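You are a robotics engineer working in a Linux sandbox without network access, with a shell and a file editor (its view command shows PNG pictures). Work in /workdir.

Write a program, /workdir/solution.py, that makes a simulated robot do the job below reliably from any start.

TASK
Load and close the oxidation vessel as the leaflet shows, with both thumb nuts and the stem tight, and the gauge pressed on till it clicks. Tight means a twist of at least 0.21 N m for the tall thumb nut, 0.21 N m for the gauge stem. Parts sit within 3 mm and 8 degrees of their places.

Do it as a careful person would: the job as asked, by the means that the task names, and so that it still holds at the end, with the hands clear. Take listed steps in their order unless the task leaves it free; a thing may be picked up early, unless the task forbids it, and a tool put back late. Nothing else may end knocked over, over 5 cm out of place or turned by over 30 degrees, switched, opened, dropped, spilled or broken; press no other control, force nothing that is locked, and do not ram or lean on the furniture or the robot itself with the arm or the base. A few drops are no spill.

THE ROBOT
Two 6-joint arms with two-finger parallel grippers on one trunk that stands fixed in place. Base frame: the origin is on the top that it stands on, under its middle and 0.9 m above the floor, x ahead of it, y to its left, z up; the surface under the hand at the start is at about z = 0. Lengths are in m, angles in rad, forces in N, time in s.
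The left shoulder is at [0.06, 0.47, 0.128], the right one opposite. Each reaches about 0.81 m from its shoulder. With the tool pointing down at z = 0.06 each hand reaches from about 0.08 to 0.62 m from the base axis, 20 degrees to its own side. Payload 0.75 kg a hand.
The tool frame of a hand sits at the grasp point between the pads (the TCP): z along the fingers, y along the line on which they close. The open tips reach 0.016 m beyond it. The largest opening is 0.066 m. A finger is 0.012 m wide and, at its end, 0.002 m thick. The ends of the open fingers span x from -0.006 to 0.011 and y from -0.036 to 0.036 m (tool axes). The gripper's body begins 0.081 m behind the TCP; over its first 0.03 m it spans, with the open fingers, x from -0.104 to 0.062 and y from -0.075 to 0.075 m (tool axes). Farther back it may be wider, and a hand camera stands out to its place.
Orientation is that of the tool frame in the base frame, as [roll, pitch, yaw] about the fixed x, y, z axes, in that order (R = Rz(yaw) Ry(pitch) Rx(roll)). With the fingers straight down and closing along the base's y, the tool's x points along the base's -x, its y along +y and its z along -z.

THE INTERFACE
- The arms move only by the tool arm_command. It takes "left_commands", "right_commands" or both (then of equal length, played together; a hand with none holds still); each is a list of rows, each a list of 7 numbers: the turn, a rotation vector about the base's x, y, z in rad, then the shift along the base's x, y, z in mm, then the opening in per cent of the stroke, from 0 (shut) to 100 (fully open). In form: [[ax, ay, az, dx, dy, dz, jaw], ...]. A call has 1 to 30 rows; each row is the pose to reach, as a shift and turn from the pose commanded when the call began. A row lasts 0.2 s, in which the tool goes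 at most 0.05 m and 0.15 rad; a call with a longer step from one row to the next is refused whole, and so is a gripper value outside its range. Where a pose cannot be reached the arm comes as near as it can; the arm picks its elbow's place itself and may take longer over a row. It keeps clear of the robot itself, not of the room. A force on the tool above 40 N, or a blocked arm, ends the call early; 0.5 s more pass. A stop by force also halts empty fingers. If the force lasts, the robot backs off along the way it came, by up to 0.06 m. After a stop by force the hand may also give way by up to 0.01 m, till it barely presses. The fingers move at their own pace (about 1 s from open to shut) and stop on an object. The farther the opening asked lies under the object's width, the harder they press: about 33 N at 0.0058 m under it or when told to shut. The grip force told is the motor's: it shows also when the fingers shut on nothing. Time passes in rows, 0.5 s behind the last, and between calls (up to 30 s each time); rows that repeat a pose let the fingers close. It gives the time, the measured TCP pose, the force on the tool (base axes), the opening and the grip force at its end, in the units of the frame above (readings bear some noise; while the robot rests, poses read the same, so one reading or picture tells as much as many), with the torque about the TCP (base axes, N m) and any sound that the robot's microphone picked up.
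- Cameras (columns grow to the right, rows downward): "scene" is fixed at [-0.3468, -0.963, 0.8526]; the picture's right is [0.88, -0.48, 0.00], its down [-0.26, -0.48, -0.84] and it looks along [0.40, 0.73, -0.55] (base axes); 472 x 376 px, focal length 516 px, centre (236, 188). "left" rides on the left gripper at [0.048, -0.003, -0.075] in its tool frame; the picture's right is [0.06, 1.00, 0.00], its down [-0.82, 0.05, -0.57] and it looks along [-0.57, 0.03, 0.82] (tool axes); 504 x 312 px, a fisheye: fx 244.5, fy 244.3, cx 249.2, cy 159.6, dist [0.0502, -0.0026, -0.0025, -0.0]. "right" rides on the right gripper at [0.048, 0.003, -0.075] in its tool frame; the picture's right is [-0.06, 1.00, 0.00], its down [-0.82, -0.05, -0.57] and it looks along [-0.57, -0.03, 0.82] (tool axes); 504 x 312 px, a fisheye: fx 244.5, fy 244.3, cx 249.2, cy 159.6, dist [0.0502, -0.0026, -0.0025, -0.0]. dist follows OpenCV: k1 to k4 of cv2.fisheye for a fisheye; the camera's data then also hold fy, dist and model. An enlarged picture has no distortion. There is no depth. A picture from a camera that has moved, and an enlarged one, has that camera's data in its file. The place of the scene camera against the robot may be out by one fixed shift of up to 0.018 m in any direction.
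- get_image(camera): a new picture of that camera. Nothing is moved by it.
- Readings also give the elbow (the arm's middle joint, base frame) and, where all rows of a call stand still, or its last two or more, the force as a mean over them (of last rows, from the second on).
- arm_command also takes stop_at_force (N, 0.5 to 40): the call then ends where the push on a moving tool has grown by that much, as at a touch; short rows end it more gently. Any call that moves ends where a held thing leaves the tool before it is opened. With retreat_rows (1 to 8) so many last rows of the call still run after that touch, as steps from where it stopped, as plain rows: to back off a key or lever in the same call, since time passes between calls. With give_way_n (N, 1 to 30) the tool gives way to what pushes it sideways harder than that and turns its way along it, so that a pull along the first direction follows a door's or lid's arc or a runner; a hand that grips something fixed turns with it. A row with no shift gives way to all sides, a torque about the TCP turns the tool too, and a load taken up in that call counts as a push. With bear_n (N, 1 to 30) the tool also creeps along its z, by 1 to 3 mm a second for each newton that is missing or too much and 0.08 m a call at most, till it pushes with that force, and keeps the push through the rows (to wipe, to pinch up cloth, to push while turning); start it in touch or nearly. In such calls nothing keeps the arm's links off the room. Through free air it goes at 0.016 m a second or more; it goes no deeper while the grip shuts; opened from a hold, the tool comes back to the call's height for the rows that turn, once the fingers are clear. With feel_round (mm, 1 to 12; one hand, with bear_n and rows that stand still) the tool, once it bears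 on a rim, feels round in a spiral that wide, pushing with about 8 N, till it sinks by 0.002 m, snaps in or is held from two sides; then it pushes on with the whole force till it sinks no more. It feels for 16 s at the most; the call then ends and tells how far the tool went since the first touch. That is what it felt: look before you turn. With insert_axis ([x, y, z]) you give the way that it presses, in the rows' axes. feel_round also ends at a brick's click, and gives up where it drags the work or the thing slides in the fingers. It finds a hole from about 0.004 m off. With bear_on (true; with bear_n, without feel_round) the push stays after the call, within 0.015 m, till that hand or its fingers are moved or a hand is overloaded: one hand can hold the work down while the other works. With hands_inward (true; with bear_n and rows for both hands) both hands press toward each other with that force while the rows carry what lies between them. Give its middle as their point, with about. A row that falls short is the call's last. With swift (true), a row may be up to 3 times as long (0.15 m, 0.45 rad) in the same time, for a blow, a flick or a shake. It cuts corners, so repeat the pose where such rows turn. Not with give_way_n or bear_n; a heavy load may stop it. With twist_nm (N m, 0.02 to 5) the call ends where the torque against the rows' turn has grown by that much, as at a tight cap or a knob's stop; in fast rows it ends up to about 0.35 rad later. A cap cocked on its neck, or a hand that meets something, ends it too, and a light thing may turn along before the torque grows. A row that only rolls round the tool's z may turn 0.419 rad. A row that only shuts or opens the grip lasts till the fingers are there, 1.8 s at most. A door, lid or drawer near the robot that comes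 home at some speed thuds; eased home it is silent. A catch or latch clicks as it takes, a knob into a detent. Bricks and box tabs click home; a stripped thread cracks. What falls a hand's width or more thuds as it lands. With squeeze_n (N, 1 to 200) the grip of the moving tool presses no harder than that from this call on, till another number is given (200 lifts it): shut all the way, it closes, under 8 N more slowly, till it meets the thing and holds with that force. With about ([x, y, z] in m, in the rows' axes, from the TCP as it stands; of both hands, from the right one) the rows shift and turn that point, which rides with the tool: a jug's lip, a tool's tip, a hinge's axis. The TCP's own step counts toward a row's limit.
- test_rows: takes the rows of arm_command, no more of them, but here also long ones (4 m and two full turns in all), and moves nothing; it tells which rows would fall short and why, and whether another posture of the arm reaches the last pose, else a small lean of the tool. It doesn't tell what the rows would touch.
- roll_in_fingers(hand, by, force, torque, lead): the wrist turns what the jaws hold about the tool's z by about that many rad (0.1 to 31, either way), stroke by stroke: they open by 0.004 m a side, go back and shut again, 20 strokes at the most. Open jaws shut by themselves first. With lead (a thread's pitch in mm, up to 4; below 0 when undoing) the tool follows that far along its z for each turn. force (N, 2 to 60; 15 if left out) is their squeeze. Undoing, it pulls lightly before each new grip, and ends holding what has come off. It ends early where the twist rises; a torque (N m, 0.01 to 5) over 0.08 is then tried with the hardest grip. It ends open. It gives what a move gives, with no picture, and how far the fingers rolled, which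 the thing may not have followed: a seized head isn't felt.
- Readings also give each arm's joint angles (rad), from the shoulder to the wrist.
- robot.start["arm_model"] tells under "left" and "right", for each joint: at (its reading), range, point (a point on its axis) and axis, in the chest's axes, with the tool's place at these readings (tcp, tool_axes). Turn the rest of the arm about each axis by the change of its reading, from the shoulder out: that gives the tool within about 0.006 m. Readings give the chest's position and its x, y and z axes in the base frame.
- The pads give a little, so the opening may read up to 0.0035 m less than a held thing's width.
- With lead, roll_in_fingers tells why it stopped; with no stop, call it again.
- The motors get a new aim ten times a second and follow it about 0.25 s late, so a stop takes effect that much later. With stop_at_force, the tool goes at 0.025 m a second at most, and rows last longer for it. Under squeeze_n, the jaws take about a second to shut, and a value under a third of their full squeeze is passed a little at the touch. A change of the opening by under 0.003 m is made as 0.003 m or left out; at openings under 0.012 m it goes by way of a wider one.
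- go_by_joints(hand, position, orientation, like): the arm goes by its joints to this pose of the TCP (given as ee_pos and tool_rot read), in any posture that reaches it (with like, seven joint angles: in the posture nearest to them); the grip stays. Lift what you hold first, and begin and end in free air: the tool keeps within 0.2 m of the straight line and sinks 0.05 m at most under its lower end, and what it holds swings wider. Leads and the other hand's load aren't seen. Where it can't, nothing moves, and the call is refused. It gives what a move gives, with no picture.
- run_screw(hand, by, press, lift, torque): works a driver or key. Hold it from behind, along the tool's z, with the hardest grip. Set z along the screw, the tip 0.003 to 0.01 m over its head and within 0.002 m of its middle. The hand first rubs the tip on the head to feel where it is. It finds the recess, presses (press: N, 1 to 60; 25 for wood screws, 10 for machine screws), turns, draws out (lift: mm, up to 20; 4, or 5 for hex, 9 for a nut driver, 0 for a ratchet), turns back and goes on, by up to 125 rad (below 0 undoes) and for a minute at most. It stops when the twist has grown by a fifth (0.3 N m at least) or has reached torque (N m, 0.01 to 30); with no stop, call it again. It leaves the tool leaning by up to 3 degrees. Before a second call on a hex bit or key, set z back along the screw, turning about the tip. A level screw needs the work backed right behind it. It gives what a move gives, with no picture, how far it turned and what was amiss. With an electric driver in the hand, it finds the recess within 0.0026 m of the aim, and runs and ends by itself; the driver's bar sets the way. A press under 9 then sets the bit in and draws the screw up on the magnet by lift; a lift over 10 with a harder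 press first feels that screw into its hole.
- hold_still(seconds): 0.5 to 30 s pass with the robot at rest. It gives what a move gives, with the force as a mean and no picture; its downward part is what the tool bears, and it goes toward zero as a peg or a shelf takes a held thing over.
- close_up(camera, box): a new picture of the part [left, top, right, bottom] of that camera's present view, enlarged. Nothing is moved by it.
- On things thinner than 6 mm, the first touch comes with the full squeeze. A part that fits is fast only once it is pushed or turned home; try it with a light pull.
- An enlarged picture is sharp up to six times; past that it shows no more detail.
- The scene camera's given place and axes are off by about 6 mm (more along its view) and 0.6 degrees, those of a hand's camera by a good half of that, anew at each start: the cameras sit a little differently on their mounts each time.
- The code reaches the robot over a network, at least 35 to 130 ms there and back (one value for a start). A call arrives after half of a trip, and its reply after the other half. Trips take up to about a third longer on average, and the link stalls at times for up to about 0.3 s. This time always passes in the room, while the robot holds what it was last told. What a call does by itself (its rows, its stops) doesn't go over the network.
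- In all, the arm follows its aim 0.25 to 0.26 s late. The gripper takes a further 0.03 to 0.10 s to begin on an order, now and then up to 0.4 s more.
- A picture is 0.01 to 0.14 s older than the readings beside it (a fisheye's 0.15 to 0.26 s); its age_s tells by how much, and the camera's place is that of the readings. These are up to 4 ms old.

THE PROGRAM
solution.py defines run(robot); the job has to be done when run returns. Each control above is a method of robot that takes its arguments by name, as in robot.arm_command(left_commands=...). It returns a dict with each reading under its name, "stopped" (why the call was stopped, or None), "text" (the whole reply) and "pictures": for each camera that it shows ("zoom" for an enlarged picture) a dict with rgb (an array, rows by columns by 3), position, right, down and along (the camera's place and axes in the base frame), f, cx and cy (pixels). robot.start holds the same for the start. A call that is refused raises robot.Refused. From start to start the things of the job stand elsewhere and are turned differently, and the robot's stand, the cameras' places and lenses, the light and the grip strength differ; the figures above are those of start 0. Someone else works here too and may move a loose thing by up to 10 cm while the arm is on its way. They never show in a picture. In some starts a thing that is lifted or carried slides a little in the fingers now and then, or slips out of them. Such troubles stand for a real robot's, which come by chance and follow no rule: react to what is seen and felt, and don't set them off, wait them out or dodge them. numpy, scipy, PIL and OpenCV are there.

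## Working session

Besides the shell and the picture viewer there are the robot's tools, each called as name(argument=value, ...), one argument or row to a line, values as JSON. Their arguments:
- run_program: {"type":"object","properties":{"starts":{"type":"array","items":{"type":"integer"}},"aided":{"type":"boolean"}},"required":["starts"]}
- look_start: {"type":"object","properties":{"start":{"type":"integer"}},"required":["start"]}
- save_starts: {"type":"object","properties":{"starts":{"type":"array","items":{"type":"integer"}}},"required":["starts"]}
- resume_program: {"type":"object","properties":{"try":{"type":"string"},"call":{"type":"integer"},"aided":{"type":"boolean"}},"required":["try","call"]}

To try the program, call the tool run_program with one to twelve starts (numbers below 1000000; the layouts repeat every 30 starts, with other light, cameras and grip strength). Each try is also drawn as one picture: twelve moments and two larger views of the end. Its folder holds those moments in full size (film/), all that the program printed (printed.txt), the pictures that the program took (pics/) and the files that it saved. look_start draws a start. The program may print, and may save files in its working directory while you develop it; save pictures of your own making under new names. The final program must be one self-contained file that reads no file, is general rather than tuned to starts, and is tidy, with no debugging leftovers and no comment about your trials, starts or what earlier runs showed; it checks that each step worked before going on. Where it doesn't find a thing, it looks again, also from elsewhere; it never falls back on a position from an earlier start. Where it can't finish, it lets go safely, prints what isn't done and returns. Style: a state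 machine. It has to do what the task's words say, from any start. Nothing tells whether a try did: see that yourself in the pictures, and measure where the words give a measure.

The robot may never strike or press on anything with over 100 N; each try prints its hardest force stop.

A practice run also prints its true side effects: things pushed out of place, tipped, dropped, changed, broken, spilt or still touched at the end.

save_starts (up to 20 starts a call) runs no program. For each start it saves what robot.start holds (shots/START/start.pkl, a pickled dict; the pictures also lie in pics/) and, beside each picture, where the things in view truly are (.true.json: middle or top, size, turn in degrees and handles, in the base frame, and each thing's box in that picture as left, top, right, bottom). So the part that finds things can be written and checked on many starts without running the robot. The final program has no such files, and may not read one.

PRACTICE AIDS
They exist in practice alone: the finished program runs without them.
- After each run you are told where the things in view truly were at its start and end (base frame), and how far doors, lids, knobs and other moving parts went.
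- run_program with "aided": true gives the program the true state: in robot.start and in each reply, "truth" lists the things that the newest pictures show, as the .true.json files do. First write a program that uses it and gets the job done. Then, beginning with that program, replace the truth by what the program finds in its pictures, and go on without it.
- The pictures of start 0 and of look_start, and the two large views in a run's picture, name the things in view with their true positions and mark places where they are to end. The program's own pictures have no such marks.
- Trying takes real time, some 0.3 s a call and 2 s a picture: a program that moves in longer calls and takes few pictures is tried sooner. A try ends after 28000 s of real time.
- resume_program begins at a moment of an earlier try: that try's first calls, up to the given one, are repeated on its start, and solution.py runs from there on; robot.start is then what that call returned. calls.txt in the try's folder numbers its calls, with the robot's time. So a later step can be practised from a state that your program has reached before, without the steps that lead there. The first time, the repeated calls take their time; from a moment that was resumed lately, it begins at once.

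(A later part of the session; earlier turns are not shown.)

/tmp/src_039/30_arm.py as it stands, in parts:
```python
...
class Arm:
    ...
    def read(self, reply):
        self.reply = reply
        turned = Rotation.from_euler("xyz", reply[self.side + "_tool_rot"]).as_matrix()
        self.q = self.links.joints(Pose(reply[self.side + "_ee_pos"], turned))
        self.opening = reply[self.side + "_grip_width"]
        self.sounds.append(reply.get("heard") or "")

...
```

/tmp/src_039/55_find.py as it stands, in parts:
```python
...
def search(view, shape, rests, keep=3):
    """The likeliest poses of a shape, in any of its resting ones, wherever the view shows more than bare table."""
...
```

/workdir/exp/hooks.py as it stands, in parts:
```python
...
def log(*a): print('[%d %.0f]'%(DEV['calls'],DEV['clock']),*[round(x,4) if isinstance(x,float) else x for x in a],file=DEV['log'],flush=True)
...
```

```bash
cd /workdir; cat exp/hooks.py; cat dev/lg; cat dev/cp.py; cat dev/show.py; ls runs | tail -30; ls runs/039_start68; ls runs/039_start68/cp | head -20
```

```text
import pickle,base64,time,os,io,traceback
np.set_printoptions(precision=2,suppress=True,linewidth=200)
DEV=dict(n=0,calls=0,log=open('log.txt','w'),robot=None,clock=0,job=None)
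def log(*a): print('[%d %.0f]'%(DEV['calls'],DEV['clock']),*[round(x,4) if isinstance(x,float) else x for x in a],file=DEV['log'],flush=True)
class Spy:
    def __init__(s,robot): s.robot=robot; s.start=robot.start; s.Refused=robot.Refused; s.truth={}; s.latest={}; s.keys=set(robot.start); s.note(robot.start)
    def note(s,r):
        seen={}
        for t in r.get('truth',[]): seen.setdefault(t['name'],[]).append(t)
        s.truth.update(seen); s.latest=seen; DEV['clock']=r.get('clock',DEV['clock'])
    def __getattr__(s,name):
        def call(**k):
            try: r=getattr(s.robot,name)(**k)
            except s.Refused as e: DEV['calls']+=1; log('REFUSED',name,e); raise
            DEV['calls']+=1; s.note(r)
            if r.get('stopped'): log('STOP',name,r['stopped'])
            for key,val in r.items():
                if key not in s.keys and 'mean force' not in key and 'joints allow' not in key and 'of its own' not in key and 'stops so far' not in key and key not in('fingers rolled','strokes','stopped','text','truth'): log('NOTE',name,key,val)
            return r
        return call
NAMES={'liner':'glass liner','coil':'copper coil','cover':'white liner cover','spring':'hold-down spring','ring':'black seal ring','head':'steel vessel head','washer':'steel washer','nut':'tall thumb nut','gasket':'copper gasket','stem':'gauge stem','gauge':'pressure gauge'}
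def tz(name): return [(t['centre'],t['tilt'],t['foot_top_z'][0],t['yaw']) for t in DEV['robot'].latest.get(NAMES[name],[])]
def shape_name(shape): return next((k for k,v in globals().items() if v is shape),'mix')
_fit=fit
def fit(view,shape,guesses,stiffness,others=(),tries=4):
    f=_fit(view,shape,guesses,stiffness,others,tries)
    if tries>2:
        DEV['n']+=1; nm='f%03d_%s'%(DEV['n'],shape_name(shape)); os.makedirs('fits',exist_ok=True)
        g=min(guesses,key=lambda g:np.linalg.norm(turn_vector(f.pose.R@g.R.T)))
        log(' ',nm,'q %.2f n %d'%(f.quality,f.count),'p',np.round(f.pose.p*1000,1),'d',np.round((f.pose.at(shape.middle)-g.at(shape.middle))*1000,1),'lean %.1f'%np.degrees(f.pose.lean))
        P=lambda p:(p.p,p.R)
        pickle.dump(dict(png=cv2.imencode('.jpg',view.rgb,[1,95])[1],f=view.f,centre=view.centre,free=np.packbits(view.free),camera=P(view.camera),shape=shape_name(shape),bodies=shape.bodies,guesses=[P(g) for g in guesses],stiffness=stiffness,others=[(o.bodies,P(p)) for o,p in others],pose=P(f.pose),quality=f.quality,truth=DEV['robot'].latest,state=DEV['job'].state.__name__),open('fits/%s.pkl'%nm,'wb'))
    return f
def shared(): return {**{k:v for k,v in globals().items() if isinstance(v,Shape) or isinstance(v,type) and v.__module__==Pose.__module__},**{'K'+k:v for k,v in KINDS.items()},'robot':DEV['robot'],'refused':DEV['robot'].Refused}
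def dumps(job):
    ids={id(v):k for k,v in shared().items()}
    class P(pickle.Pickler):
        def persistent_id(s,o):
            if id(o) in ids: return ids[id(o)]
            if isinstance(o,dict) and 'rgb' in o: return ('pic',{k:v for k,v in o.items() if k!='rgb'},cv2.imencode('.jpg',o['rgb'],[1,93])[1])
    for a in job.arms: a.reply={k:v for k,v in a.reply.items() if k not in('pictures','truth')}
    b=io.BytesIO(); P(b).dump((DEV['calls'],job)); return b.getvalue()
def loads(blob):
    S=shared()
    class U(pickle.Unpickler):
        def persistent_load(s,k): return S[k] if isinstance(k,str) else {**k[1],'rgb':cv2.imdecode(k[2],1)}
    return U(io.BytesIO(blob)).load()
_follow=Arm.follow
def follow(self,poses,*a,**k):
    q0=self.q; ok=_follow(self,poses,*a,**k); g=poses[-1]; e=turn_vector(self.pose.R@g.R.T)
    if np.linalg.norm(e)>.05: log('      big miss',self.side,((self.pose.p-g.p)*1000).round(1),np.degrees(e).round(1),'q0',q0.round(2),'q',self.q.round(2),'dq',((self.q-self.joints(g))*1000).round())
    return ok
Arm.follow=follow
def watch(name):
    state=getattr(Job,name)
    @functools.wraps(state)
    def watched(self):
        os.makedirs('cp',exist_ok=True); p=self.part; tag='%04d_%s_%s'%(DEV['calls'],name,p.name if p else '')
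        if name not in('choose','release'): open('cp/%s.pkl'%tag,'wb').write(dumps(self))
        if name!='choose': log('STATE',name,p and p.name,self.arm and self.arm.side)
        if DEV.get('until') and DEV['until'](self,name): return None
        try: nxt=state(self)
        except Trouble as e: log('TROUBLE',name,e,p and tz(p.name)); raise
        if name=='plan': m=self.move; log('PLAN %.2f'%m.score,m.arm.side,m.hold.grip,'tilt %.0f'%np.degrees(m.hold.tilt),m.arm.joints(p.pose@m.hold),m.rest and (m.rest.p*1000,np.degrees(m.rest.lean).round()))
        if name in('check','reach','find','examine','insert'): log('TRUTH',name,p.name,tz(p.name))
        return nxt
    setattr(Job,name,watched)
for _n in 'survey calibrate take_stock choose find examine plan reach lift set_down carry align insert screw tighten press release check recover give_up clear_hands report'.split(): watch(_n)
def run(robot):
    r=DEV['robot']=Spy(robot)
    if robot.start['clock']>.01 and 'STATES' in globals(): DEV['calls'],job=loads(base64.b64decode(STATES[-1]))
    else: job=Job(r)
    DEV['job']=job
    if 'prepare' in globals(): prepare(job)
    try: job.run()
    except Exception: log('CRASH',traceback.format_exc()); print(traceback.format_exc()[-600:])
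    if 'afterwards' in globals(): afterwards(job)
#!/bin/bash
# lg RUN_START from to [grep -v pattern]
d=$(ls -d /workdir/runs/$1* | tail -1)
awk -v a=${2:-0} -v b=${3:-99999} '{n=substr($1,2)+0; if($0 !~ /^\[/ || (n>=a && n<=b)) print}' $d/log.txt | grep -v -E "joints allow|of its own|stops so far|${4:-   approach}" | sed -e 's/  */ /g' -e 's/\[ /[/g' -e 's/np.float64//g'| cut -c1-${W:-240}
# load_cp(run, call) -> job from a checkpoint, offline
exec(open('/workdir/dev/sv.py').read())
import io
class _R:
    class Refused(Exception): pass
def load_cp(run,tag):
    f=sorted(glob.glob('/workdir/runs/%s*/cp/%s*.pkl'%(run,tag)))[0]
    S={**globals(),**{'K'+k:v for k,v in KINDS.items()},'robot':_R,'refused':_R.Refused}
    class U(pickle.Unpickler):
        def persistent_load(s,k): return S[k] if isinstance(k,str) else {**k[1],'rgb':cv2.imdecode(k[2],1)}
        def find_class(s,m,n): return globals()[n] if n in globals() and isinstance(globals()[n],type) else super().find_class(m,n)
    return U(open(f,'rb')).load()[1]
# show.py RUN cols width fit-numbers...  : overlays of logged fits
exec(open('/workdir/dev/lib.py').read())
def load_fit(f):
    d=pickle.load(open(f,'rb')); c=d['centre']+.5
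    v=View(dict(rgb=cv2.imdecode(d['png'],1),f=d['f'],cx=c[0],cy=c[1]),Pose(*d['camera'])); v.free=np.unpackbits(d['free']).reshape(504,504)
    d['view']=v; d['S']=Shape(*d['bodies']); d['O']=[(Shape(*b),Pose(*p)) for b,p in d['others']]; d['G']=[Pose(*g) for g in d['guesses']]; d['P']=Pose(*d['pose'])
    return d
def rundir(r): return sorted(glob.glob('/workdir/runs/%s*'%r))[-1]
if __name__=='__main__':
    R=rundir(sys.argv[1]); ims=[]
    for n in sys.argv[4:]:
        raw=n.endswith('r'); ds=[load_fit(glob.glob(R+'/fits/f%03d_*'%int(k))[0]) for k in n.rstrip('r').split('+')]
        sc=max(1,int(sys.argv[3])/504)
        im=overlay(ds[0]['view'],[] if raw else [(d['S'],d['P'],d['O']) for d in ds],sc,gamma=.85)
        cv2.putText(im,'%s q%.2f'%(n,ds[0]['quality']),(5,20),0,.7,(0,0,255),2); ims.append(im)
    mont(ims,'/workdir/view/m.png',int(sys.argv[2]),w=int(sys.argv[3]))
032_start32
033_start36
033_start38
033_start41
033_start42
033_start43
033_start45
033_start46
033_start50
033_start51
033_start53
033_start54
033_start56
034_start54
035_start46
036_start46
037_start46
038_start46
039_start58
039_start59
039_start60
039_start63
039_start66
039_start67
039_start68
039_start71
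039_start75
039_start80
039_start84
039_start86
calls.txt
cp
film
film.png
fits
log.txt
pics
printed.txt
solution.py
0000_survey_.pkl
0026_calibrate_.pkl
0053_plan_liner.pkl
0053_take_stock_.pkl
0055_reach_liner.pkl
0066_lift_liner.pkl
0069_carry_liner.pkl
0071_align_liner.pkl
0074_insert_liner.pkl
0081_check_liner.pkl
0082_plan_coil.pkl
0083_reach_coil.pkl
0090_lift_coil.pkl
0093_carry_coil.pkl
0094_align_coil.pkl
0108_insert_coil.pkl
0117_check_coil.pkl
0118_plan_cover.pkl
0118_reach_cover.pkl
0125_lift_cover.pkl
```

```bash
cd /workdir; W=170 dev/lg 039_start68 370 660 "^fit|grasp|stroke" | head -120
```

```text
[370 686] approach [-0.6 -0.39 -1.67]
[371 688] approach [0.49 1.16 -2.69]
[372 691] approach [-0.24 -0.32 4.83]
[373 691] f245_NUT q 0.47 n 227 p [344.7 33.8 109.2] d [-0. 0.1 -0.1] lean 0.2
[373 691] f246_NUT q 0.47 n 228 p [344.7 33.8 109.2] d [-0. 0.1 -0.2] lean 0.2
[373 691] f247_mix q 0.59 n 353 p [345.5 -28.2 -1.2] d [-0.2 0. -0.1] lean 0.3
[373 691] miss [0.13 -0.49 4.87] [-0.22 0.03 0. ]
[373 691] STATE insert nut left
[375 693] f248_NUT q 0.47 n 227 p [344.5 34.4 106.3] d [0.1 -0.2 0.1] lean 0.8
[375 693] f249_NUT q 0.48 n 226 p [344.5 34.4 106.3] d [0.1 -0.2 0.1] lean 0.8
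[375 693] f250_mix q 0.57 n 353 p [345.4 -28.3 -1.4] d [-0. -0.1 -0.2] lean 0.2
[375 693] lowered [-0.58 1.15 5.48] wanted 7.3 0.7891 [3.8, -5.6, 3.0]
[375 693] TRUTH insert nut [([0.377, 0.066, 0.012], 77, -0.006, -58.0), ([0.34, 0.032, 0.129], 0, 0.109, -33.0)]
[375 693] STATE screw nut left
[391 728] TROUBLE screw the fingers have lost the nut [([0.377, 0.066, 0.012], 77, -0.006, -58.0), ([0.34, 0.032, 0.126], 0, 0.106, 176.0)]
[391 728] STATE recover nut left
[394 732] STATE check nut left
[395 732] f251_mix q 0.57 n 614 p [346.5 -27.3 -0.2] d [1.2 0.8 1.2] lean 0.3
[395 732] f252_NUT q 0.42 n 316 p [344.5 34.9 102.6] d [-1.5 0.8 0.5] lean 0.5
[395 732] f253_NUT q 0.44 n 315 p [344.1 34.9 103. ] d [-1.6 0.8 0.9] lean 1.0
[395 732] inspect nut 0.4248 True [0.86 1.52 0.49] 0.1614
[395 732] TRUTH check nut [([0.377, 0.066, 0.012], 77, -0.006, -58.0), ([0.34, 0.032, 0.126], 0, 0.106, 179.0)]
[395 732] STATE plan nut left
[395 732] PLAN 0.51 left (27.8, 34, 4) tilt -52 [-0.74 0.97 1.64 -0.71 0.59 -2.53] (array([240. , -227.46, 0. ]), (0.0))
[395 732] STATE reach nut left
[400 751] f254_NUT q 0.64 n 241 p [392.4 51.6 5.6] d [-0.1 -0.5 -1. ] lean 77.8
[401 754] approach [-0.6 0.31 -0.95]
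[402 754] f255_NUT q 0.67 n 383 p [392.3 52.1 6.3] d [-0.1 0.5 0.9] lean 77.4
[404 755] f256_NUT q 0.58 n 414 p [392.6 51.6 6. ] d [0.3 -0.5 -0.4] lean 77.4
[404 755] f257_NUT q 0.58 n 414 p [392.6 51.6 5.9] d [0.3 -0.6 -0.4] lean 77.4
[404 755] TRUTH reach nut [([0.377, 0.066, 0.012], 77, -0.006, -58.0), ([0.34, 0.032, 0.126], 0, 0.106, 179.0)]
[404 755] STATE lift nut left
[405 757] closed 0.0265 30.9
[407 758] f258_NUT q 0.74 n 341 p [391.5 52.4 44.1] d [0.3 -0. 0.5] lean 77.1
[407 758] held 0.0265 [4.99 -0.19 11.94] [0.34 0.06 0.03]
[407 758] STATE set_down nut left
[410 769] f259_NUT q 0.71 n 339 p [240.2 -227.2 29. ] d [-0. 0. -0.1] lean 0.9
[410 769] setting [0.24 -0.23 0.03] 0.8634
[411 770] set [0.24 -0.23 -0. ] 0.541
[414 774] STATE plan nut left
[416 782] PLAN 0.92 right (27.8, 34, 4) tilt 0 [0.97 1.36 2.01 -0.11 0.94 0.7 ] None
[416 782] STATE reach nut right
[419 787] f260_NUT q 0.37 n 235 p [240.3 -227.2 -1.1] d [-0.3 1.9 -1.1] lean 0.1
[419 787] f261_NUT q 0.39 n 226 p [243. -227.1 -3.3] d [1.4 1.9 -3.3] lean 2.6
[420 790] approach [-0.52 0.77 -0.33]
[421 790] f262_NUT q 0.48 n 435 p [239.3 -227.4 1.3] d [-0.8 -0.2 2.3] lean 0.6
[421 790] f263_NUT q 0.48 n 435 p [239.3 -227.4 1.3] d [-0.8 -0.2 2.4] lean 0.6
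[423 792] f264_NUT q 0.46 n 465 p [239.1 -228. 1. ] d [-0.2 -0.5 -0.3] lean 0.8
[423 792] f265_NUT q 0.46 n 465 p [239.1 -228. 1. ] d [-0.2 -0.5 -0.3] lean 0.8
[423 792] TRUTH reach nut [([0.235, -0.231, 0.02], 0, 0.0, 102.0), ([0.34, 0.032, 0.126], 0, 0.106, 179.0)]
[423 792] STATE lift nut right
[424 793] closed 0.0265 30.6
[426 794] f266_NUT q 0.44 n 346 p [239.3 -230.8 42.3] d [0.7 -0. 0.2] lean 0.7
[426 794] f267_NUT q 0.44 n 346 p [239.3 -230.8 42.3] d [0.7 -0. 0.2] lean 0.8
[426 794] held 0.0265 [1.09 -0.23 11.45] [-0.37 0.35 -0. ]
[426 794] STATE carry nut right
[428 803] STATE align nut right
[429 803] f268_NUT q 0.43 n 210 p [344. -86.7 121.4] d [-0.5 0. -1.4] lean 0.4
[429 803] f269_NUT q 0.48 n 213 p [343.7 -86.7 120.5] d [-1. 0. -2.3] lean 0.6
[429 803] f270_mix q 0.53 n 719 p [344.7 -26.8 -0.2] d [0.5 0.6 -0.2] lean 0.3
[429 803] miss [1.46 -2.22 -6.65] [-0.35 -0.14 0. ]
[430 807] approach [-1.55 0.47 -1.14]
[431 810] approach [0.94 -0.57 -0.2 ]
[432 812] approach [-0.4 -0.19 -0.57]
[433 812] f271_NUT q 0.44 n 224 p [345.5 -88.5 114.9] d [-0.3 -0. -0.7] lean 0.5
[433 812] f272_NUT q 0.45 n 225 p [345.4 -88.5 114.7] d [-0.4 -0. -0.9] lean 0.6
[433 812] f273_mix q 0.51 n 644 p [344.5 -26.4 0.8] d [-0. 0.2 1. ] lean 0.5
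[433 812] miss [0.01 -0.34 0.59] [-0.06 0.48 -0. ]
[433 812] STATE insert nut right
[435 814] f274_NUT q 0.47 n 227 p [345.6 -88.6 109. ] d [-0.1 0.1 -0.2] lean 0.9
[435 814] f275_NUT q 0.48 n 226 p [345.6 -88.6 109. ] d [-0.1 0.1 -0.2] lean 0.9
[435 814] f276_mix q 0.53 n 605 p [344.8 -26.5 1.8] d [0.5 -0.2 1. ] lean 0.7
[435 814] lowered [-0.33 0.52 5.62] wanted 7.3 0.8577 [-0.7, 1.9, 11.4]
[435 814] TRUTH insert nut [([0.34, -0.092, 0.129], 0, 0.109, -97.0), ([0.34, 0.032, 0.126], 0, 0.106, 179.0)]
[435 814] STATE screw nut right
[466 876] STATE release nut right
[469 879] STATE check nut right
[470 879] f277_mix q 0.60 n 403 p [344.3 -26.8 1.7] d [-0.3 -0.3 -0.1] lean 0.8
[470 879] f278_NUT q 0.43 n 305 p [345.4 -89.2 103.3] d [-0.3 0.3 -0. ] lean 0.7
[470 879] f279_NUT q 0.44 n 304 p [345.5 -89.3 103.3] d [-0.3 0.3 0. ] lean 0.6
[470 879] inspect nut 0.4307 True [0.17 0.32 -0.04] 0.4646
[470 879] TRUTH check nut [([0.34, -0.092, 0.122], 0, 0.102, 21.0), ([0.34, 0.032, 0.126], 0, 0.106, 179.0)]
[470 879] STATE plan nut right
[470 879] PLAN 0.99 right (27.8, 34, 4) tilt 0 [0.98 0.96 1.06 -0.11 1.49 -2.22] None
[470 879] STATE reach nut right
[474 892] f280_mix q 0.54 n 732 p [344.3 -27.4 -1.2] d [0.3 -0. -1.2] lean 0.5
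[475 895] approach [0.91 -0.99 -0.93]
[476 898] approach [-0.81 0.87 -0.58]
[477 898] f281_mix q 0.47 n 612 p [344.5 -26.4 1.1] d [0.2 0.7 2.3] lean 0.6
[479 900] f282_mix q 0.52 n 598 p [344.4 -26.6 1.7] d [-0. -0.2 0.5] lean 0.6
[481 901] f283_mix q 0.54 n 604 p [344.9 -26.4 1.9] d [0.5 0.1 0.3] lean 0.7
[483 903] f284_mix q 0.54 n 600 p [344.9 -26.5 2.1] d [0. -0.1 0.2] lean 0.7
[483 903] TRUTH reach nut [([0.34, -0.092, 0.122], 0, 0.102, 21.0), ([0.34, 0.032, 0.126], 0, 0.106, 179.0)]
[483 903] STATE tighten nut right
[562 983] TROUBLE tighten the nut does not come tight [([0.34, -0.092, 0.12], 0, 0.1, 179.0), ([0.34, 0.032, 0.126], 0, 0.106, 179.0)]
[562 983] STATE recover nut right
[565 987] STATE plan nut right
[565 987] PLAN 0.92 right (27.8, 34, 4) tilt 0 [0.97 0.95 1.02 -0.11 1.52 -0.65] None
[565 987] STATE reach nut right
[568 993] f285_NUT q 0.38 n 217 p [346.7 -89.1 100.3] d [1.8 0.4 -9. ] lean 0.1
[568 993] f286_NUT q 0.54 n 28 p [341.5 -68.6 1.1] d [-3.5 21.9 1. ] lean 3.0
[568 993] TRUTH reach nut [([0.34, -0.092, 0.12], 0, 0.1, 179.0), ([0.34, 0.032, 0.126], 0, 0.106, 179.0)]
[568 993] STATE plan nut right
[568 993] PLAN 0.23 right (27.8, 34, 4) tilt -40 [0.77 0.95 1.55 0.71 0.85 -1.63] (array([265. , -177.46, 0. ]), (0.0))
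[568 993] STATE reach nut right
[571 1002] f287_NUT q 0.21 n 118 p [336.8 -50.8 5.9] d [-4.5 16.7 4.8] lean 0.1
[571 1002] f288_NUT q 0.18 n 193 p [323. -74.6 31.9] d [-21.2 11.3 5.2] lean 111.8
[571 1002] TROUBLE reach the nut is not where it was [([0.34, -0.092, 0.12], 0, 0.1, 179.0), ([0.34, 0.032, 0.126], 0, 0.106, 179.0)]
[571 1002] STATE recover nut right
[574 1006] STATE check nut right
[575 1006] f289_mix q 0.38 n 1104 p [345.4 -26.8 1.5] d [1.1 0.5 1.5] lean 0.3
[575 1006] f290_NUT q 0.69 n 322 p [345.1 -87.9 101.3] d [-0.5 1.1 -2.1] lean 0.3
[575 1006] inspect nut 0.6921 True [1.11 0.49 -2.13] 0.099
[575 1006] TRUTH check nut [([0.34, -0.092, 0.12], 0, 0.1, 179.0), ([0.34, 0.032, 0.126], 0, 0.106, 179.0)]
[575 1006] STATE plan nut right
[575 1006] PLAN 0.91 right (27.8, 34, 4) tilt 0 [0.98 0.95 1.05 -0.11 1.49 -1.69] None
[575 1006] STATE reach nut right
[578 1015] f291_mix q 0.42 n 650 p [345.1 -26.7 1.8] d [0.7 0.8 1.8] lean 0.1
[579 1018] approach [0.45 0.37 -3.24]
[580 1018] f292_mix q 0.45 n 675 p [345. -26.4 -0.1] d [0.4 0.2 -1.9] lean 0.5
```

```bash
cd /workdir; W=230 dev/lg 039_start68 375 395 "^fit|  f[0-9]" | head -40; W=230 dev/lg 039_start68 436 565 "^fit|  f[0-9]" | grep stroke | cut -c1-200 | awk 'NR<12 || NR%3==0'; cat runs/039_start68/printed.txt | head -40
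```

```text
[375 693] lowered [-0.58 1.15 5.48] wanted 7.3 0.7891 [3.8, -5.6, 3.0]
[375 693] TRUTH insert nut [([0.377, 0.066, 0.012], 77, -0.006, -58.0), ([0.34, 0.032, 0.129], 0, 0.109, -33.0)]
[375 693] STATE screw nut left
[376 698] stroke 5.0673 0.0612 [342.81 34.65 154.04] 0.0265 [4.8, -4.2, 2.4] [-58.0, 46.0]
[381 707] stroke 4.245 0.0604 [344.82 34.05 157.09] 0.0269 [4.6, -6.8, 3.8] [-58.0, 112.0]
[386 717] stroke 3.4221 0.0709 [344.03 34.45 157.87] 0.0269 [2.8, -1.9, 0.1] [-58.0, 179.0]
[391 728] stroke 2.5992 0.0602 [344.32 33.64 161.3 ] 0.0 [3.2, -4.5, 6.5] [-58.0, 176.0]
[391 728] TROUBLE screw the fingers have lost the nut [([0.377, 0.066, 0.012], 77, -0.006, -58.0), ([0.34, 0.032, 0.126], 0, 0.106, 176.0)]
[391 728] STATE recover nut left
[394 732] STATE check nut left
[395 732] inspect nut 0.4248 True [0.86 1.52 0.49] 0.1614
[395 732] TRUTH check nut [([0.377, 0.066, 0.012], 77, -0.006, -58.0), ([0.34, 0.032, 0.126], 0, 0.106, 179.0)]
[395 732] STATE plan nut left
[395 732] PLAN 0.51 left (27.8, 34, 4) tilt -52 [-0.74 0.97 1.64 -0.71 0.59 -2.53] (array([240. , -227.46, 0. ]), (0.0))
[395 732] STATE reach nut left
[436 819] stroke 5.0842 0.0908 [346.19 -90.42 155.14] 0.0265 [-2.6, -1.8, 5.2] [-14.0, 179.0]
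[441 828] stroke 4.2589 0.0404 [346.3 -90.52 147.02] 0.0269 [-0.6, 0.0, 0.8] [51.0, 179.0]
[446 838] stroke 3.4331 0.0807 [346.29 -90.82 145.08] 0.0269 [-1.6, 0.0, 0.0] [116.0, 179.0]
[451 847] stroke 2.6104 0.0905 [346.11 -90.72 144.34] 0.0269 [-1.3, 0.1, 0.5] [-179.0, 179.0]
[456 857] stroke 1.7872 0.0796 [346.08 -90.93 143.58] 0.0265 [-0.8, -1.0, 0.0] [-113.0, 179.0]
[461 866] stroke 0.9634 0.0403 [346.01 -90.24 142.62] 0.0269 [-1.3, 0.2, 0.4] [-44.0, 179.0]
[466 876] stroke 0.138 0.11 [346.09 -90.93 141.78] 0.0269 [-1.0, -2.3, 0.6] [21.0, 179.0]
[485 905] stroke 0.1165 0.1582 [341.53 -88.37 147.75] 0.0265 [2.7, 4.7, -5.2] [17.0, 179.0]
[486 906] stroke 0.0924 0.127 [341.54 -87.69 147.44] 0.0265 [1.9, 5.1, -3.8] [9.0, 179.0]
[487 907] stroke 0.0684 0.1376 [341.87 -87.21 147.36] 0.0265 [3.1, 6.3, -6.3] [0.0, 179.0]
[488 908] stroke 0.0453 0.1474 [342.11 -86.32 147.59] 0.0265 [4.8, 8.5, -4.7] [-8.0, 179.0]
[489 909] stroke 0.0211 0.1079 [342.62 -85.86 147.55] 0.0265 [5.2, 7.8, -7.0] [-17.0, 179.0]
[492 912] stroke -0.0508 0.1679 [344.29 -84.62 147.35] 0.0265 [7.2, 11.5, -8.4] [-43.0, 179.0]
[495 914] stroke -0.1228 0.14 [346.4 -84.49 147.42] 0.0265 [8.0, 10.5, -8.4] [-68.0, 179.0]
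[498 917] stroke -0.1945 0.1104 [348.34 -85.29 147.62] 0.0265 [7.3, 8.6, -10.4] [-94.0, 179.0]
[501 920] stroke -0.2656 0.0695 [350.23 -86.7 147.66] 0.0265 [7.5, 8.9, -8.7] [-120.0, 179.0]
[504 923] stroke -0.3368 0.1391 [350.93 -88.54 147.3 ] 0.0265 [6.2, 5.5, -8.6] [-145.0, 179.0]
[507 926] stroke -0.4088 0.0636 [350.39 -90.44 147.44] 0.0265 [5.0, 4.8, -5.7] [-171.0, 179.0]
[510 929] stroke -0.4799 0.1125 [349.75 -92.16 147.39] 0.0265 [4.1, 3.6, -2.0] [163.0, 179.0]
[513 932] stroke -0.551 0.119 [348.1 -93.1 147.42] 0.0265 [3.9, 4.1, 0.2] [138.0, 179.0]
[516 935] stroke -0.6232 0.0853 [345.97 -93.32 147.52] 0.0265 [2.5, 3.4, -0.2] [112.0, 179.0]
[523 944] stroke -0.6939 0.0793 [343.59 -88.98 148.5 ] 0.0261 [2.0, 4.7, -0.4] [111.0, 179.0]
[526 946] stroke -0.765 0.0987 [343.78 -87.67 148.57] 0.0261 [3.6, 6.0, -2.8] [86.0, 179.0]
[529 949] stroke -0.8372 0.078 [344.51 -87.01 148.66] 0.0261 [6.0, 8.1, -2.5] [60.0, 179.0]
[532 952] stroke -0.9079 0.1594 [345.85 -86.45 148.53] 0.0261 [6.8, 8.0, -5.1] [35.0, 179.0]
[535 955] stroke -0.9802 0.0599 [346.86 -86.77 148.29] 0.0261 [7.2, 7.9, -5.4] [9.0, 179.0]
[538 958] stroke -1.0521 0.1203 [348.07 -87.54 148.2 ] 0.0261 [7.2, 6.1, -2.7] [-17.0, 179.0]
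[541 961] stroke -1.1231 0.0701 [348.55 -88.24 148.45] 0.0261 [5.8, 5.0, -3.2] [-43.0, 179.0]
[544 964] stroke -1.1946 0.1023 [348.76 -89.28 148.31] 0.0261 [4.3, 3.3, -3.5] [-68.0, 179.0]
[547 967] stroke -1.265 0.1548 [348.56 -90.3 148.31] 0.0261 [3.5, 3.4, -1.5] [-94.0, 179.0]
[550 970] stroke -1.3372 0.1727 [347.64 -91.14 148.17] 0.0265 [3.7, 4.5, -0.3] [-120.0, 179.0]
[553 972] stroke -1.4088 0.2291 [346.72 -91.4 148.11] 0.0265 [3.4, 3.3, -0.3] [-145.0, 179.0]
[560 981] stroke -1.4693 0.2482 [344.3 -89.48 145.18] 0.0265 [2.8, 5.1, -0.2] [-164.0, 179.0]
check: the ring is not home
set_down: the right arm was stopped: stopped in row 9 (right hand): the held thing left the tool; the commanded pose is now the measured one
screw: the fingers have lost the nut
tighten: the nut does not come tight
reach: the nut is not where it was
tighten: the nut does not come tight
lift: the nut is not in the hand
tighten: the nut does not come tight
lift: the nut is not in the hand
tighten: the nut does not come tight
lift: the nut is not in the hand
tighten: the nut does not come tight
Not done: nut, nut, gasket, stem, gauge
```

```bash
cd /workdir; cat src/30_arm.py
```

```text
# --------------------------------------------------------------------- arm

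TOOL = np.array([[0.0, 0, 1], [0, 1, 0], [-1, 0, 0]])
LOWEST = np.array([-2.9, 0.22, 0.38, -1.9, 0.3, -2.88])
HIGHEST = np.array([2.9, 2.6, 2.75, 1.9, 2.13, 2.88])
PLAY = np.array([6, 11, 6, 3.5, 3.5, 8]) * 0.001
TIP = np.array([0, 0, 15.5]) * MM


class Linkage:
    """Kinematics: heading, shoulder, elbow, forearm roll, wrist pitch, wrist roll."""

    def __init__(self, model, chest):
        points = np.array(model["point"])
        self.shoulder = points[1] + chest
        self.upper = np.linalg.norm(points[3] - points[1])
        self.fore = np.linalg.norm(points[5] - points[3])
        self.hand = np.linalg.norm(model["tcp"] - points[5])

    def elbow(self, q):
        return self.shoulder + self.upper * turn(q[0] * UP) @ [np.cos(q[1]), 0, np.sin(q[1])]

    def pose(self, q):
        R = turn(q[0] * UP) @ turn([0, q[2] - q[1], 0])
        wrist = self.elbow(q) + self.fore * R[:, 0]
        R = R @ turn([q[3], 0, 0]) @ turn([0, q[4], 0]) @ turn([q[5], 0, 0]) @ TOOL
        return Pose(wrist + self.hand * R[:, 2], R)

    def joints(self, pose):
        w = pose.p - self.hand * pose.axis - self.shoulder
        a, b = self.upper, self.fore
        bend = np.arccos(np.clip((w @ w - a * a - b * b) / (2 * a * b), -1, 1))
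        heading = np.arctan2(w[1], w[0])
        lift = np.arctan2(w[2], np.hypot(w[0], w[1])) + np.arctan2(b * np.sin(bend), a + b * np.cos(bend))
        M = (turn(heading * UP) @ turn([0, bend - lift, 0])).T @ pose.R @ TOOL.T
        return np.array([heading, lift, bend, np.arctan2(M[1, 0], -M[2, 0]),
                         np.arccos(np.clip(M[0, 0], -1, 1)), np.arctan2(M[0, 1], M[0, 2])])


def finger_points(opening, levels):
    """Corners of both fingers' cross-sections at the given z of the tool frame."""
    back = (15.5 * MM - np.array(levels) * MM)[:, None]
    section = np.array([[8.6, 0], [3.8, 0], [-1.1, 0], [-1.1, 2.1], [3.8, 2.1], [8.6, 2.1]]) * MM
    growth = np.array([[0.2, 0.1], [0, 0.1], [-0.36, 0.1], [-0.3, 0.42], [0, 0.42], [0.2, 0.42]])
    x, y = (section + back[..., None] * growth).reshape(-1, 2).T
    z = np.repeat(np.array(levels) * MM, len(section))
    return [np.c_[x, side * (y + opening / 2), z] for side in (1, -1)]


def box_points(xs, ys, zs):
    sides = [np.linspace(a, b, 2 + int((b - a) / 22)) * MM for a, b in (xs, ys, zs)]
    return np.array(list(itertools.product(*sides)))


HAND_BODY = np.vstack([box_points((-21, 21), (-75, 75), (-100, -80)), box_points((-30, 28), (-75, 75), (-112, -106)),
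                       box_points((40, 64), (-14, 14), (-95, -68)), box_points((-104, -40), (-26, 26), (-150, -98)),
                       box_points((-35, 35), (-35, 35), (-230, -120))])


def told_camera(picture):
    axes = np.array([picture["right"], picture["down"], picture["along"]]).T
    return Pose(picture["position"], Rotation.from_matrix(axes).as_matrix())


class Trouble(Exception):
    """A step cannot go on as planned."""


class Arm:
    """One arm with its gripper and camera. All poses are true ones, as far as calibrated."""

    def __init__(self, robot, side, sounds):
        self.robot, self.side, self.sign, self.sounds = robot, side, 1 if side == "left" else -1, sounds
        self.links = Linkage(robot.start["arm_model"][side], robot.start["chest position"])
        self.read(robot.start)
        self.lens = {key: robot.start["pictures"][side][key] for key in ("f", "cx", "cy", "dist")}
        self.mount = self.told_mount = Pose(np.array([47.9, -2.85 * self.sign, -74.3]) * MM, Rotation.from_euler(
            "xyz", [-0.6125, 0.0007, np.pi / 2 - 0.06 * self.sign]).as_matrix())
        self.errors = np.zeros(9)
        self.aim, self.slack = self.q, np.zeros(6)
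        self.jaw = 100.0

    def read(self, reply):
        self.reply = reply
        turned = Rotation.from_euler("xyz", reply[self.side + "_tool_rot"]).as_matrix()
        self.q = self.links.joints(Pose(reply[self.side + "_ee_pos"], turned))
        self.opening = reply[self.side + "_grip_width"]
        self.sounds.append(reply.get("heard") or "")

    @property
    def pose(self):
        return self.links.pose(self.q + self.errors[:6])

    @property
    def aimed(self):
        """Where the tool would be if nothing held it back."""
        return self.links.pose(self.aim + self.errors[:6])

    def camera(self, q, errors):
        """The camera's pose, given the errors of the joint readings and of its mount's angles."""
        return self.links.pose(q + errors[:6]) @ self.mount.moved(0, errors[6:])

    def joints(self, pose):
        return self.links.joints(pose) - self.errors[:6]

    def reaches(self, pose, spare=0.0):
        q = self.joints(pose)
        return bool(np.all((q > LOWEST + spare) & (q < HIGHEST - spare)))

    def nearest(self, pose):
        """The pose itself, or one next to it that the joints allow. Where it is too far, the hand leans."""
        hinge = unit(np.cross(pose.p - self.links.shoulder, UP))
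        for lean in np.arange(0, 0.9, 0.01):
            q = self.joints(pose.moved(0, lean * hinge))
            if q[2] > LOWEST[2] and q[4] < HIGHEST[4]:
                break
        return self.links.pose(np.clip(q, LOWEST - 0.04, HIGHEST + 0.04) + self.errors[:6])

    def path(self, start, goal, step, spin, straight=True):
        """Poses from start to goal, along a straight line or as if the joints moved evenly."""
        a, b = self.links.joints(start), self.links.joints(goal)
        marks = [self.links.pose(q) for q in np.linspace(a, b, 5)]
        count = 1 + int(4 * max(max(np.linalg.norm(y.p - x.p) / step, np.linalg.norm(turn_vector(y.R @ x.R.T)) / spin)
                                for x, y in zip(marks, marks[1:])))
        shares = np.arange(1, count + 1) / count
        poses = [self.links.pose(a + (b - a) * t) for t in shares]
        if not straight:
            return poses
        spun = turn_vector(goal.R @ start.R.T)
        steady = np.linalg.norm(spun) < 0.2 and abs(b[5] - a[5]) < 3
        return [Pose(start.p + (goal.p - start.p) * t, turn(spun * t) @ start.R if steady else pose.R)
                for t, pose in zip(shares, poses)]

    def order(self, q):
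        """What the motors must be told for the joints to rest at q, against weight and friction."""
        forearm = np.cos(q[2] - q[1])
        return q + PLAY * self.slack + [0, 0.024 * np.cos(q[1]) + 0.006 * forearm, -0.01 * forearm, 0, 0, 0]

    def send(self, orders, **options):
        """Sends joint orders as rows, the first being the one in force; False if the robot stopped early."""
        here, *poses = map(self.links.pose, orders)
        rows = [[*turn_vector(pose.R @ here.R.T).tolist(), *((pose.p - here.p) / MM).tolist(), self.jaw]
                for pose in poses]
        self.read(self.robot.arm_command(**{self.side + "_commands": rows}, **options))
        if self.reply["stopped"]:
            self.aim = self.q
        return not self.reply["stopped"]

    def follow(self, poses, trust=1.0, rest=0, **options):
        """Runs through the poses; False if the robot stopped early.

        trust is the share of the final miss that later moves make up for: none where the tool may touch.
        """
        orders = [self.order(self.aim)]
        for q in map(self.joints, poses):
            self.slack, self.aim = np.clip(self.slack + (q - self.aim) / 0.003, -1, 1), q
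            a, b = self.links.pose(orders[-1]), self.links.pose(self.order(q))
            parts = 1 + int(max(np.linalg.norm(b.p - a.p) / 0.047, np.linalg.norm(turn_vector(b.R @ a.R.T)) / 0.138))
            orders += list(np.linspace(orders[-1], self.order(q), parts + 1)[1:])
        orders += orders[-1:] * rest
        if not all(self.send(orders[first:first + 31], **options) for first in range(0, len(orders) - 1, 30)):
            return False
        self.aim = self.aim + trust * (self.q - self.aim)
        return True

    def move(self, goal, speed=0.15, **options):
        return self.follow(self.path(self.aimed, goal, 0.2 * speed, 0.125), **options)

    def lead_in(self, goal):
        """The last poses before a goal. Coming the same way each time, the joints stick the same way."""
        back = 0.012 * UP + 0.007 * unit(np.cross(UP, goal.p - self.links.shoulder))
        return [self.nearest(goal.moved(back * share)) for share in (1, 1, 0.93, 0.8, 0.62, 0.42, 0.23, 0.08)] + [goal]

    def approach(self, goal, within, tries=4, point=(0, 0, 0)):
        """Backs off a little and comes down on the goal, till a point of the tool is right over its place."""
        poses = self.lead_in(goal)
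        for k in range(tries):
            self.follow(self.path(self.aimed, poses[0], 0.01, 0.1)[:-1] + poses, 1 / (1 + k), rest=1)
            miss = goal.at(point) - self.pose.at(point)
            log("   approach", miss * 1000)
            if np.linalg.norm(miss * [1, 1, 0.12]) < within * (1 + 0.15 * k):
                break

    def push(self, shift, speed=0.04, rest=1, **options):
        """Moves on from where the tool aims, expecting a touch."""
        return self.move(self.aimed.moved(shift), speed, trust=0, rest=rest, **options)

    def back_off(self, distance, way=None):
        """Draws the hand back along its fingers, or along the given way."""
        tool = self.pose
        self.aim = self.q
        self.move(self.nearest(tool.moved(distance * (-tool.axis if way is None else way))), 0.08, rest=1)

    def spin(self, angle, step=0.4, **options):
        """Rolls the wrist; gives how far it has turned."""
        start, axis = self.q[5], self.links.pose(self.order(self.aim)).axis
        rows = [[*(axis * part).tolist(), 0, 0, 0, self.jaw] for part in np.linspace(0, angle, 2 + int(abs(angle) / step))]
        self.read(self.robot.arm_command(**{self.side + "_commands": rows[1:]}, **options))
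        self.aim, self.slack[5] = np.r_[self.aim[:5], self.q[5]], np.sign(angle)
        return self.q[5] - start

    @property
    def twist(self):
        """The torque with which the fingers turn a thing, the wrist's own friction included."""
        return -self.pose.axis @ self.reply[self.side + "_moment"]

    def bear(self, force, rows):
        """Presses straight down with a force."""
        self.send([self.aim] * (1 + rows), bear_n=force, insert_axis=[0, 0, -1])
        self.aim = self.q

    def open_to(self, width, **options):
        self.jaw = float(np.clip((width + 0.7 * MM) / (0.68 * MM), 0, 100)) if width > 0 else 0.0
        self.send([self.aim] * 2, **options)

    def snap(self, box):
        """An enlarged picture, with the joint readings and the opening that go with it."""
        picture = self.robot.close_up(camera=self.side, box=[int(edge) for edge in box])["pictures"]["zoom"]
        self.q = self.links.joints(told_camera(picture) @ self.told_mount.inverse())
        return picture, self.q, self.opening

    def view(self, shot):
        picture, q, opening = shot
        tool = self.links.pose(q + self.errors[:6])
        fingers = [tool.at(points) for points in finger_points(opening - 1 * MM, (16, -45))]
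        return View(picture, self.camera(q, self.errors), fingers)

    def box_round(self, points, margin):
        """The square of the camera's picture that holds the points."""
        v = self.camera(self.q, self.errors).local(points)
        aside = np.hypot(v[:, 0], v[:, 1]) + 1e-9
        angle = np.arctan2(aside, v[:, 2])
        bent = self.lens["f"] * angle * (1 + self.lens["dist"][0] * angle ** 2)
        pixels = np.clip([self.lens["cx"], self.lens["cy"]] + v[:, :2] * (bent / aside)[:, None], 0, [504, 312])
        half = np.clip(np.ptp(pixels, axis=0).max() / 2 + self.lens["f"] * margin / np.linalg.norm(v, axis=1).min(),
                       42, 130)
        x, y = np.clip((pixels.min(0) + pixels.max(0)) / 2, half, np.array([504, 312]) - half)
        return x - half, y - half, x + half, y + half

    def look(self, points, margin=0.008):
        return self.view(self.snap(self.box_round(points, margin)))

    def find_camera(self, shots):
        """Sets the camera's place on the hand by the outline of the finger tips, which all shots share."""
        picture, _, opening = shots[0]
        picture = dict(picture, rgb=np.percentile([shot[0]["rgb"] for shot in shots], 75, axis=0))
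        corners = np.array([[8.6, 0, 15.5], [-1.1, 0, 15.5], [-12.4, 3.05, -15.8], [8.6, 2.06, 15.5], [15, 15.3, -15.8]])
        corners = corners * MM + [0, opening / 2, 0]
        points, along = [], []
        for side in ([1, 1, 1], [1, -1, 1]):
            for a, b, count, first, last in ((0, 1, 8, 0.15, 0.85), (1, 2, 14, 0.06, 0.7), (3, 4, 14, 0.06, 0.45)):
                way = corners[b] - corners[a]
                points += [(corners[a] + way * t) * side for t in np.linspace(first, last, count)]
                along += [way * side] * count
        points, along, view, shift = np.array(points), np.array(along), View(picture, self.mount), np.zeros(3)
        for reach in (40, 25, 12, 6, 3, 3):
            pixels = view.pixel(points - shift)
            way = unit(view.pixel(points - shift + 0.01 * along) - pixels)
            normal = np.c_[way[:, 1], -way[:, 0]]
            inside = np.repeat(pixels.reshape(2, -1, 2).mean(1), len(pixels) // 2, 0)
            normal *= np.sign(((pixels - inside) * normal).sum(1))[:, None]
            offset, clear = nearest_edges(view, pixels, normal, np.zeros(len(pixels)), np.ones(len(pixels)), reach)
            found = pixels + normal * offset[:, None]
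            best = least_squares(lambda s: ((view.pixel(points - s * MM) - found) * normal).sum(1) * clear,
                                 shift / MM, loss="cauchy", f_scale=reach / 4)
            shift = best.x * MM
        if np.mean((abs(best.fun) < 1.5) & (clear > 0.5)) < 0.6:
            raise Trouble("the %s camera does not show the finger tips" % self.side)
        self.mount = self.mount.moved(shift)
```

```bash
cd /workdir; sed -n 368,394p runs/039_start68/calls.txt | cut -c1-260; for s in 58 59 60 63 66 67 68 71 75 80 84 86; do echo -n "$s: "; awk '/STATE screw/{f=1; printf "| %s ", $5} /STATE release|STATE recover/{f=0} f&&/stroke/{gsub(/[\[\]]/," "); printf "%.0f ", $8}' runs/039_start$s/log.txt; echo; done
```

```text
368 682.0 s arm_command
369 682.1 s close_up
370 685.5 s arm_command
371 688.3 s arm_command
372 691.0 s arm_command
373 691.1 s close_up
374 692.7 s arm_command
375 692.8 s close_up
376 697.9 s arm_command
377 698.8 s arm_command
378 702.0 s arm_command
379 702.7 s arm_command
380 704.1 s arm_command
381 707.2 s arm_command
382 708.6 s arm_command
383 711.7 s arm_command
384 712.5 s arm_command
385 713.9 s arm_command
386 717.0 s arm_command
387 718.0 s arm_command
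388 721.1 s arm_command
389 722.0 s arm_command
390 724.3 s arm_command
391 727.5 s arm_command
392 729.3 s arm_command
393 730.8 s arm_command
394 732.2 s arm_command
58: 
59: | nut 153 150 149 148 146 145 144 | nut 155 157 156 156 155 153 152 | stem 162 161 159 156 155 
60: | nut 150 146 145 144 143 142 142 | nut 153 147 144 143 142 141 140 | stem 162 158 156 154 152 
63: | nut 152 153 152 152 152 151 149 | nut 152 147 145 144 143 142 141 140 | stem 161 159 159 157 156 
66: | nut 150 151 149 150 151 152 148 | nut 154 147 146 144 144 143 141 142 | stem 161 160 157 155 154 
67: | nut 150 143 141 140 139 138 137 | nut 152 153 154 153 153 152 151 | stem 158 157 155 154 152 
68: | nut 154 157 158 161 | nut 155 147 145 144 144 143 142 
71: | nut 151 152 154 154 155 153 158 | nut 154 148 147 146 144 142 141 | stem 162 160 160 160 159 
75: | nut 153 149 147 146 146 145 144 143 | nut 153 149 151 149 147 146 147 | stem 159 151 149 147 147 
80: | nut 150 155 154 153 152 151 150 | nut 154 151 149 148 147 146 145 | stem 161 161 161 160 159 
84: | nut 152 154 153 155 153 153 152 | nut 154 150 147 146 146 145 144 | stem 161 161 162 160 160 
86: | nut 150 146 144 144 142 141 140 | nut 153 149 147 146 144 143 141 | stem 162 162 161 160 160 
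```

```bash
cd /workdir; cat > dev/zstat.py <<'E'
import glob,re,sys,numpy as np
rows=[]
for f in sorted(glob.glob('/workdir/runs/03[0-9]_start*/log.txt')):
    L=open(f).read().split('\n')
    for i,l in enumerate(L):
        m=re.search(r'inspect (nut|stem) (\S+) \w+ \[(.*?)\]',l)
        if not m: continue
        t=next((x for x in L[i+1:i+3] if 'TRUTH check' in x),None)
        if not t: continue
        tr=eval(t[t.index('[(') :]) if '[(' in t else []
        fit=[x for x in L[i-3:i] if '_NUT' in x or '_STEM' in x]
        if not fit or not tr: continue
        p=np.array(re.search(r' p \[(.*?)\]',fit[-1]).group(1).split(),float)/1000
        k=min(tr,key=lambda t:np.hypot(t[0][0]-p[0],t[0][1]-p[1]))
        rows.append((m.group(1),float(m.group(2)),float(m.group(3).split()[2]),k[2]*1000-(102 if m.group(1)=='nut' else 134)))
for n in('nut','stem'):
    a=np.array([r[1:] for r in rows if r[0]==n]); e=a[:,1]-a[:,2]
    print(n,len(a),'err pct',np.percentile(e,[0,2,10,50,90,98,100]).round(1)); print(a[abs(a[:,2])>1.5])
E
python3 dev/zstat.py; grep -h -c "does not come tight" runs/0[23]*/printed.txt | sort | uniq -c; grep -l "does not come tight" runs/*/printed.txt
```

```text
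nut 119 err pct [-5.1 -4.3 -2.8 -0.5  2.9  4.2  5.1]
[[ 0.5064  9.77    7.    ]
 [ 0.4896 -1.74   -2.    ]
 [ 0.4728 -4.83   -2.    ]
 [ 0.4248  0.49    4.    ]
 [ 0.6921 -2.13   -2.    ]
 [ 0.4027 -3.42   -2.    ]
 [ 0.4186 -1.45   -2.    ]
 [ 0.3991 -4.91   -2.    ]]
stem 57 err pct [-2.   1.   1.4  1.9  5.6  6.1  6.3]
[[ 0.5437  2.27   -3.    ]
 [ 0.5259  1.87   -4.    ]
 [ 0.564   1.85   -4.    ]
 [ 0.5222  1.8    -4.    ]
 [ 0.4931  1.19   -4.    ]
 [ 0.5396  1.49   -4.    ]
 [ 0.5453  2.33   -4.    ]
 [ 0.6144  2.1    -4.    ]
 [ 0.5924  2.13   -4.    ]]
     87 0
      3 1
      1 2
      1 5
runs/027_start33/printed.txt
runs/027_start48/printed.txt
runs/033_start43/printed.txt
runs/033_start51/printed.txt
runs/039_start68/printed.txt
```

```bash
cd /workdir; for r in 027_start33 027_start48 033_start43 033_start51; do echo == $r; grep -E "TROUBLE" runs/$r/log.txt | grep -E "nut|stem" | cut -c1-200 | head -6; done
```

```text
== 027_start33
[432 834] TROUBLE tighten the nut does not come tight [([0.34, 0.032, 0.122], 0, 0.102, 71.0), ([0.34, -0.092, 0.122], 0, 0.102, -35.0)]
[447 859] TROUBLE lift the nut is not in the hand [([0.34, 0.032, 0.122], 0, 0.102, 71.0), ([0.34, -0.092, 0.122], 0, 0.102, -35.0)]
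[487 921] TROUBLE find the nut is not to be seen [([0.34, 0.032, 0.122], 0, 0.102, 71.0), ([0.34, -0.092, 0.122], 0, 0.102, -35.0)]
[525 978] TROUBLE find the nut is not to be seen [([0.34, 0.032, 0.122], 0, 0.102, 71.0), ([0.34, -0.092, 0.122], 0, 0.102, -35.0)]
[563 1036] TROUBLE find the nut is not to be seen [([0.34, 0.032, 0.122], 0, 0.102, 71.0), ([0.34, -0.092, 0.122], 0, 0.102, -35.0)]
[601 1093] TROUBLE find the nut is not to be seen [([0.34, 0.032, 0.122], 0, 0.102, 71.0), ([0.34, -0.092, 0.122], 0, 0.102, -35.0)]
== 027_start48
[569 1298] TROUBLE tighten the stem does not come tight [([0.29, 0.12, 0.164], 0, 0.134, -52.0)]
[583 1322] TROUBLE lift the stem is not in the hand [([0.29, 0.12, 0.164], 0, 0.134, -52.0)]
[621 1374] TROUBLE plan no arm can take the stem to its place [([0.29, 0.12, 0.164], 0, 0.134, -52.0)]
== 033_start43
[639 1179] TROUBLE tighten the nut does not come tight [([0.24, 0.008, 0.12], 0, 0.1, 108.0), ([0.24, 0.132, 0.122], 0, 0.102, 162.0)]
[650 1207] TROUBLE reach the nut is not where it was [([0.24, 0.008, 0.12], 0, 0.1, 108.0), ([0.24, 0.132, 0.122], 0, 0.102, 162.0)]
[703 1297] TROUBLE tighten the nut does not come tight [([0.24, 0.008, 0.12], 0, 0.1, 109.0), ([0.24, 0.132, 0.122], 0, 0.102, 162.0)]
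[720 1334] TROUBLE lift the nut is not in the hand [([0.24, 0.008, 0.12], 0, 0.1, 109.0), ([0.24, 0.132, 0.122], 0, 0.102, 162.0)]
== 033_start51
[697 1276] TROUBLE reach the nut is not where it was [([0.429, -0.025, 0.012], 77, -0.011, 147.0), ([0.29, 0.082, 0.122], 0, 0.102, -96.0)]
[908 1586] TROUBLE tighten the nut does not come tight [([0.29, -0.042, 0.122], 0, 0.102, -151.0), ([0.29, 0.082, 0.12], 0, 0.1, 165.0)]
[924 1616] TROUBLE lift the nut is not in the hand [([0.29, -0.042, 0.122], 0, 0.102, -151.0), ([0.29, 0.082, 0.12], 0, 0.1, 167.0)]
[980 1719] TROUBLE tighten the fingers have lost the nut [([0.29, -0.042, 0.122], 0, 0.102, -151.0), ([0.29, 0.082, 0.12], 0, 0.1, 82.0)]
[984 1723] TROUBLE check the nut is not to be seen [([0.29, -0.042, 0.122], 0, 0.102, -151.0), ([0.29, 0.082, 0.12], 0, 0.1, 80.0)]
[1036 1825] TROUBLE plan no arm can take the stem to its place [([0.308, -0.12, 0.012], 96, -0.01, 143.0)]
```

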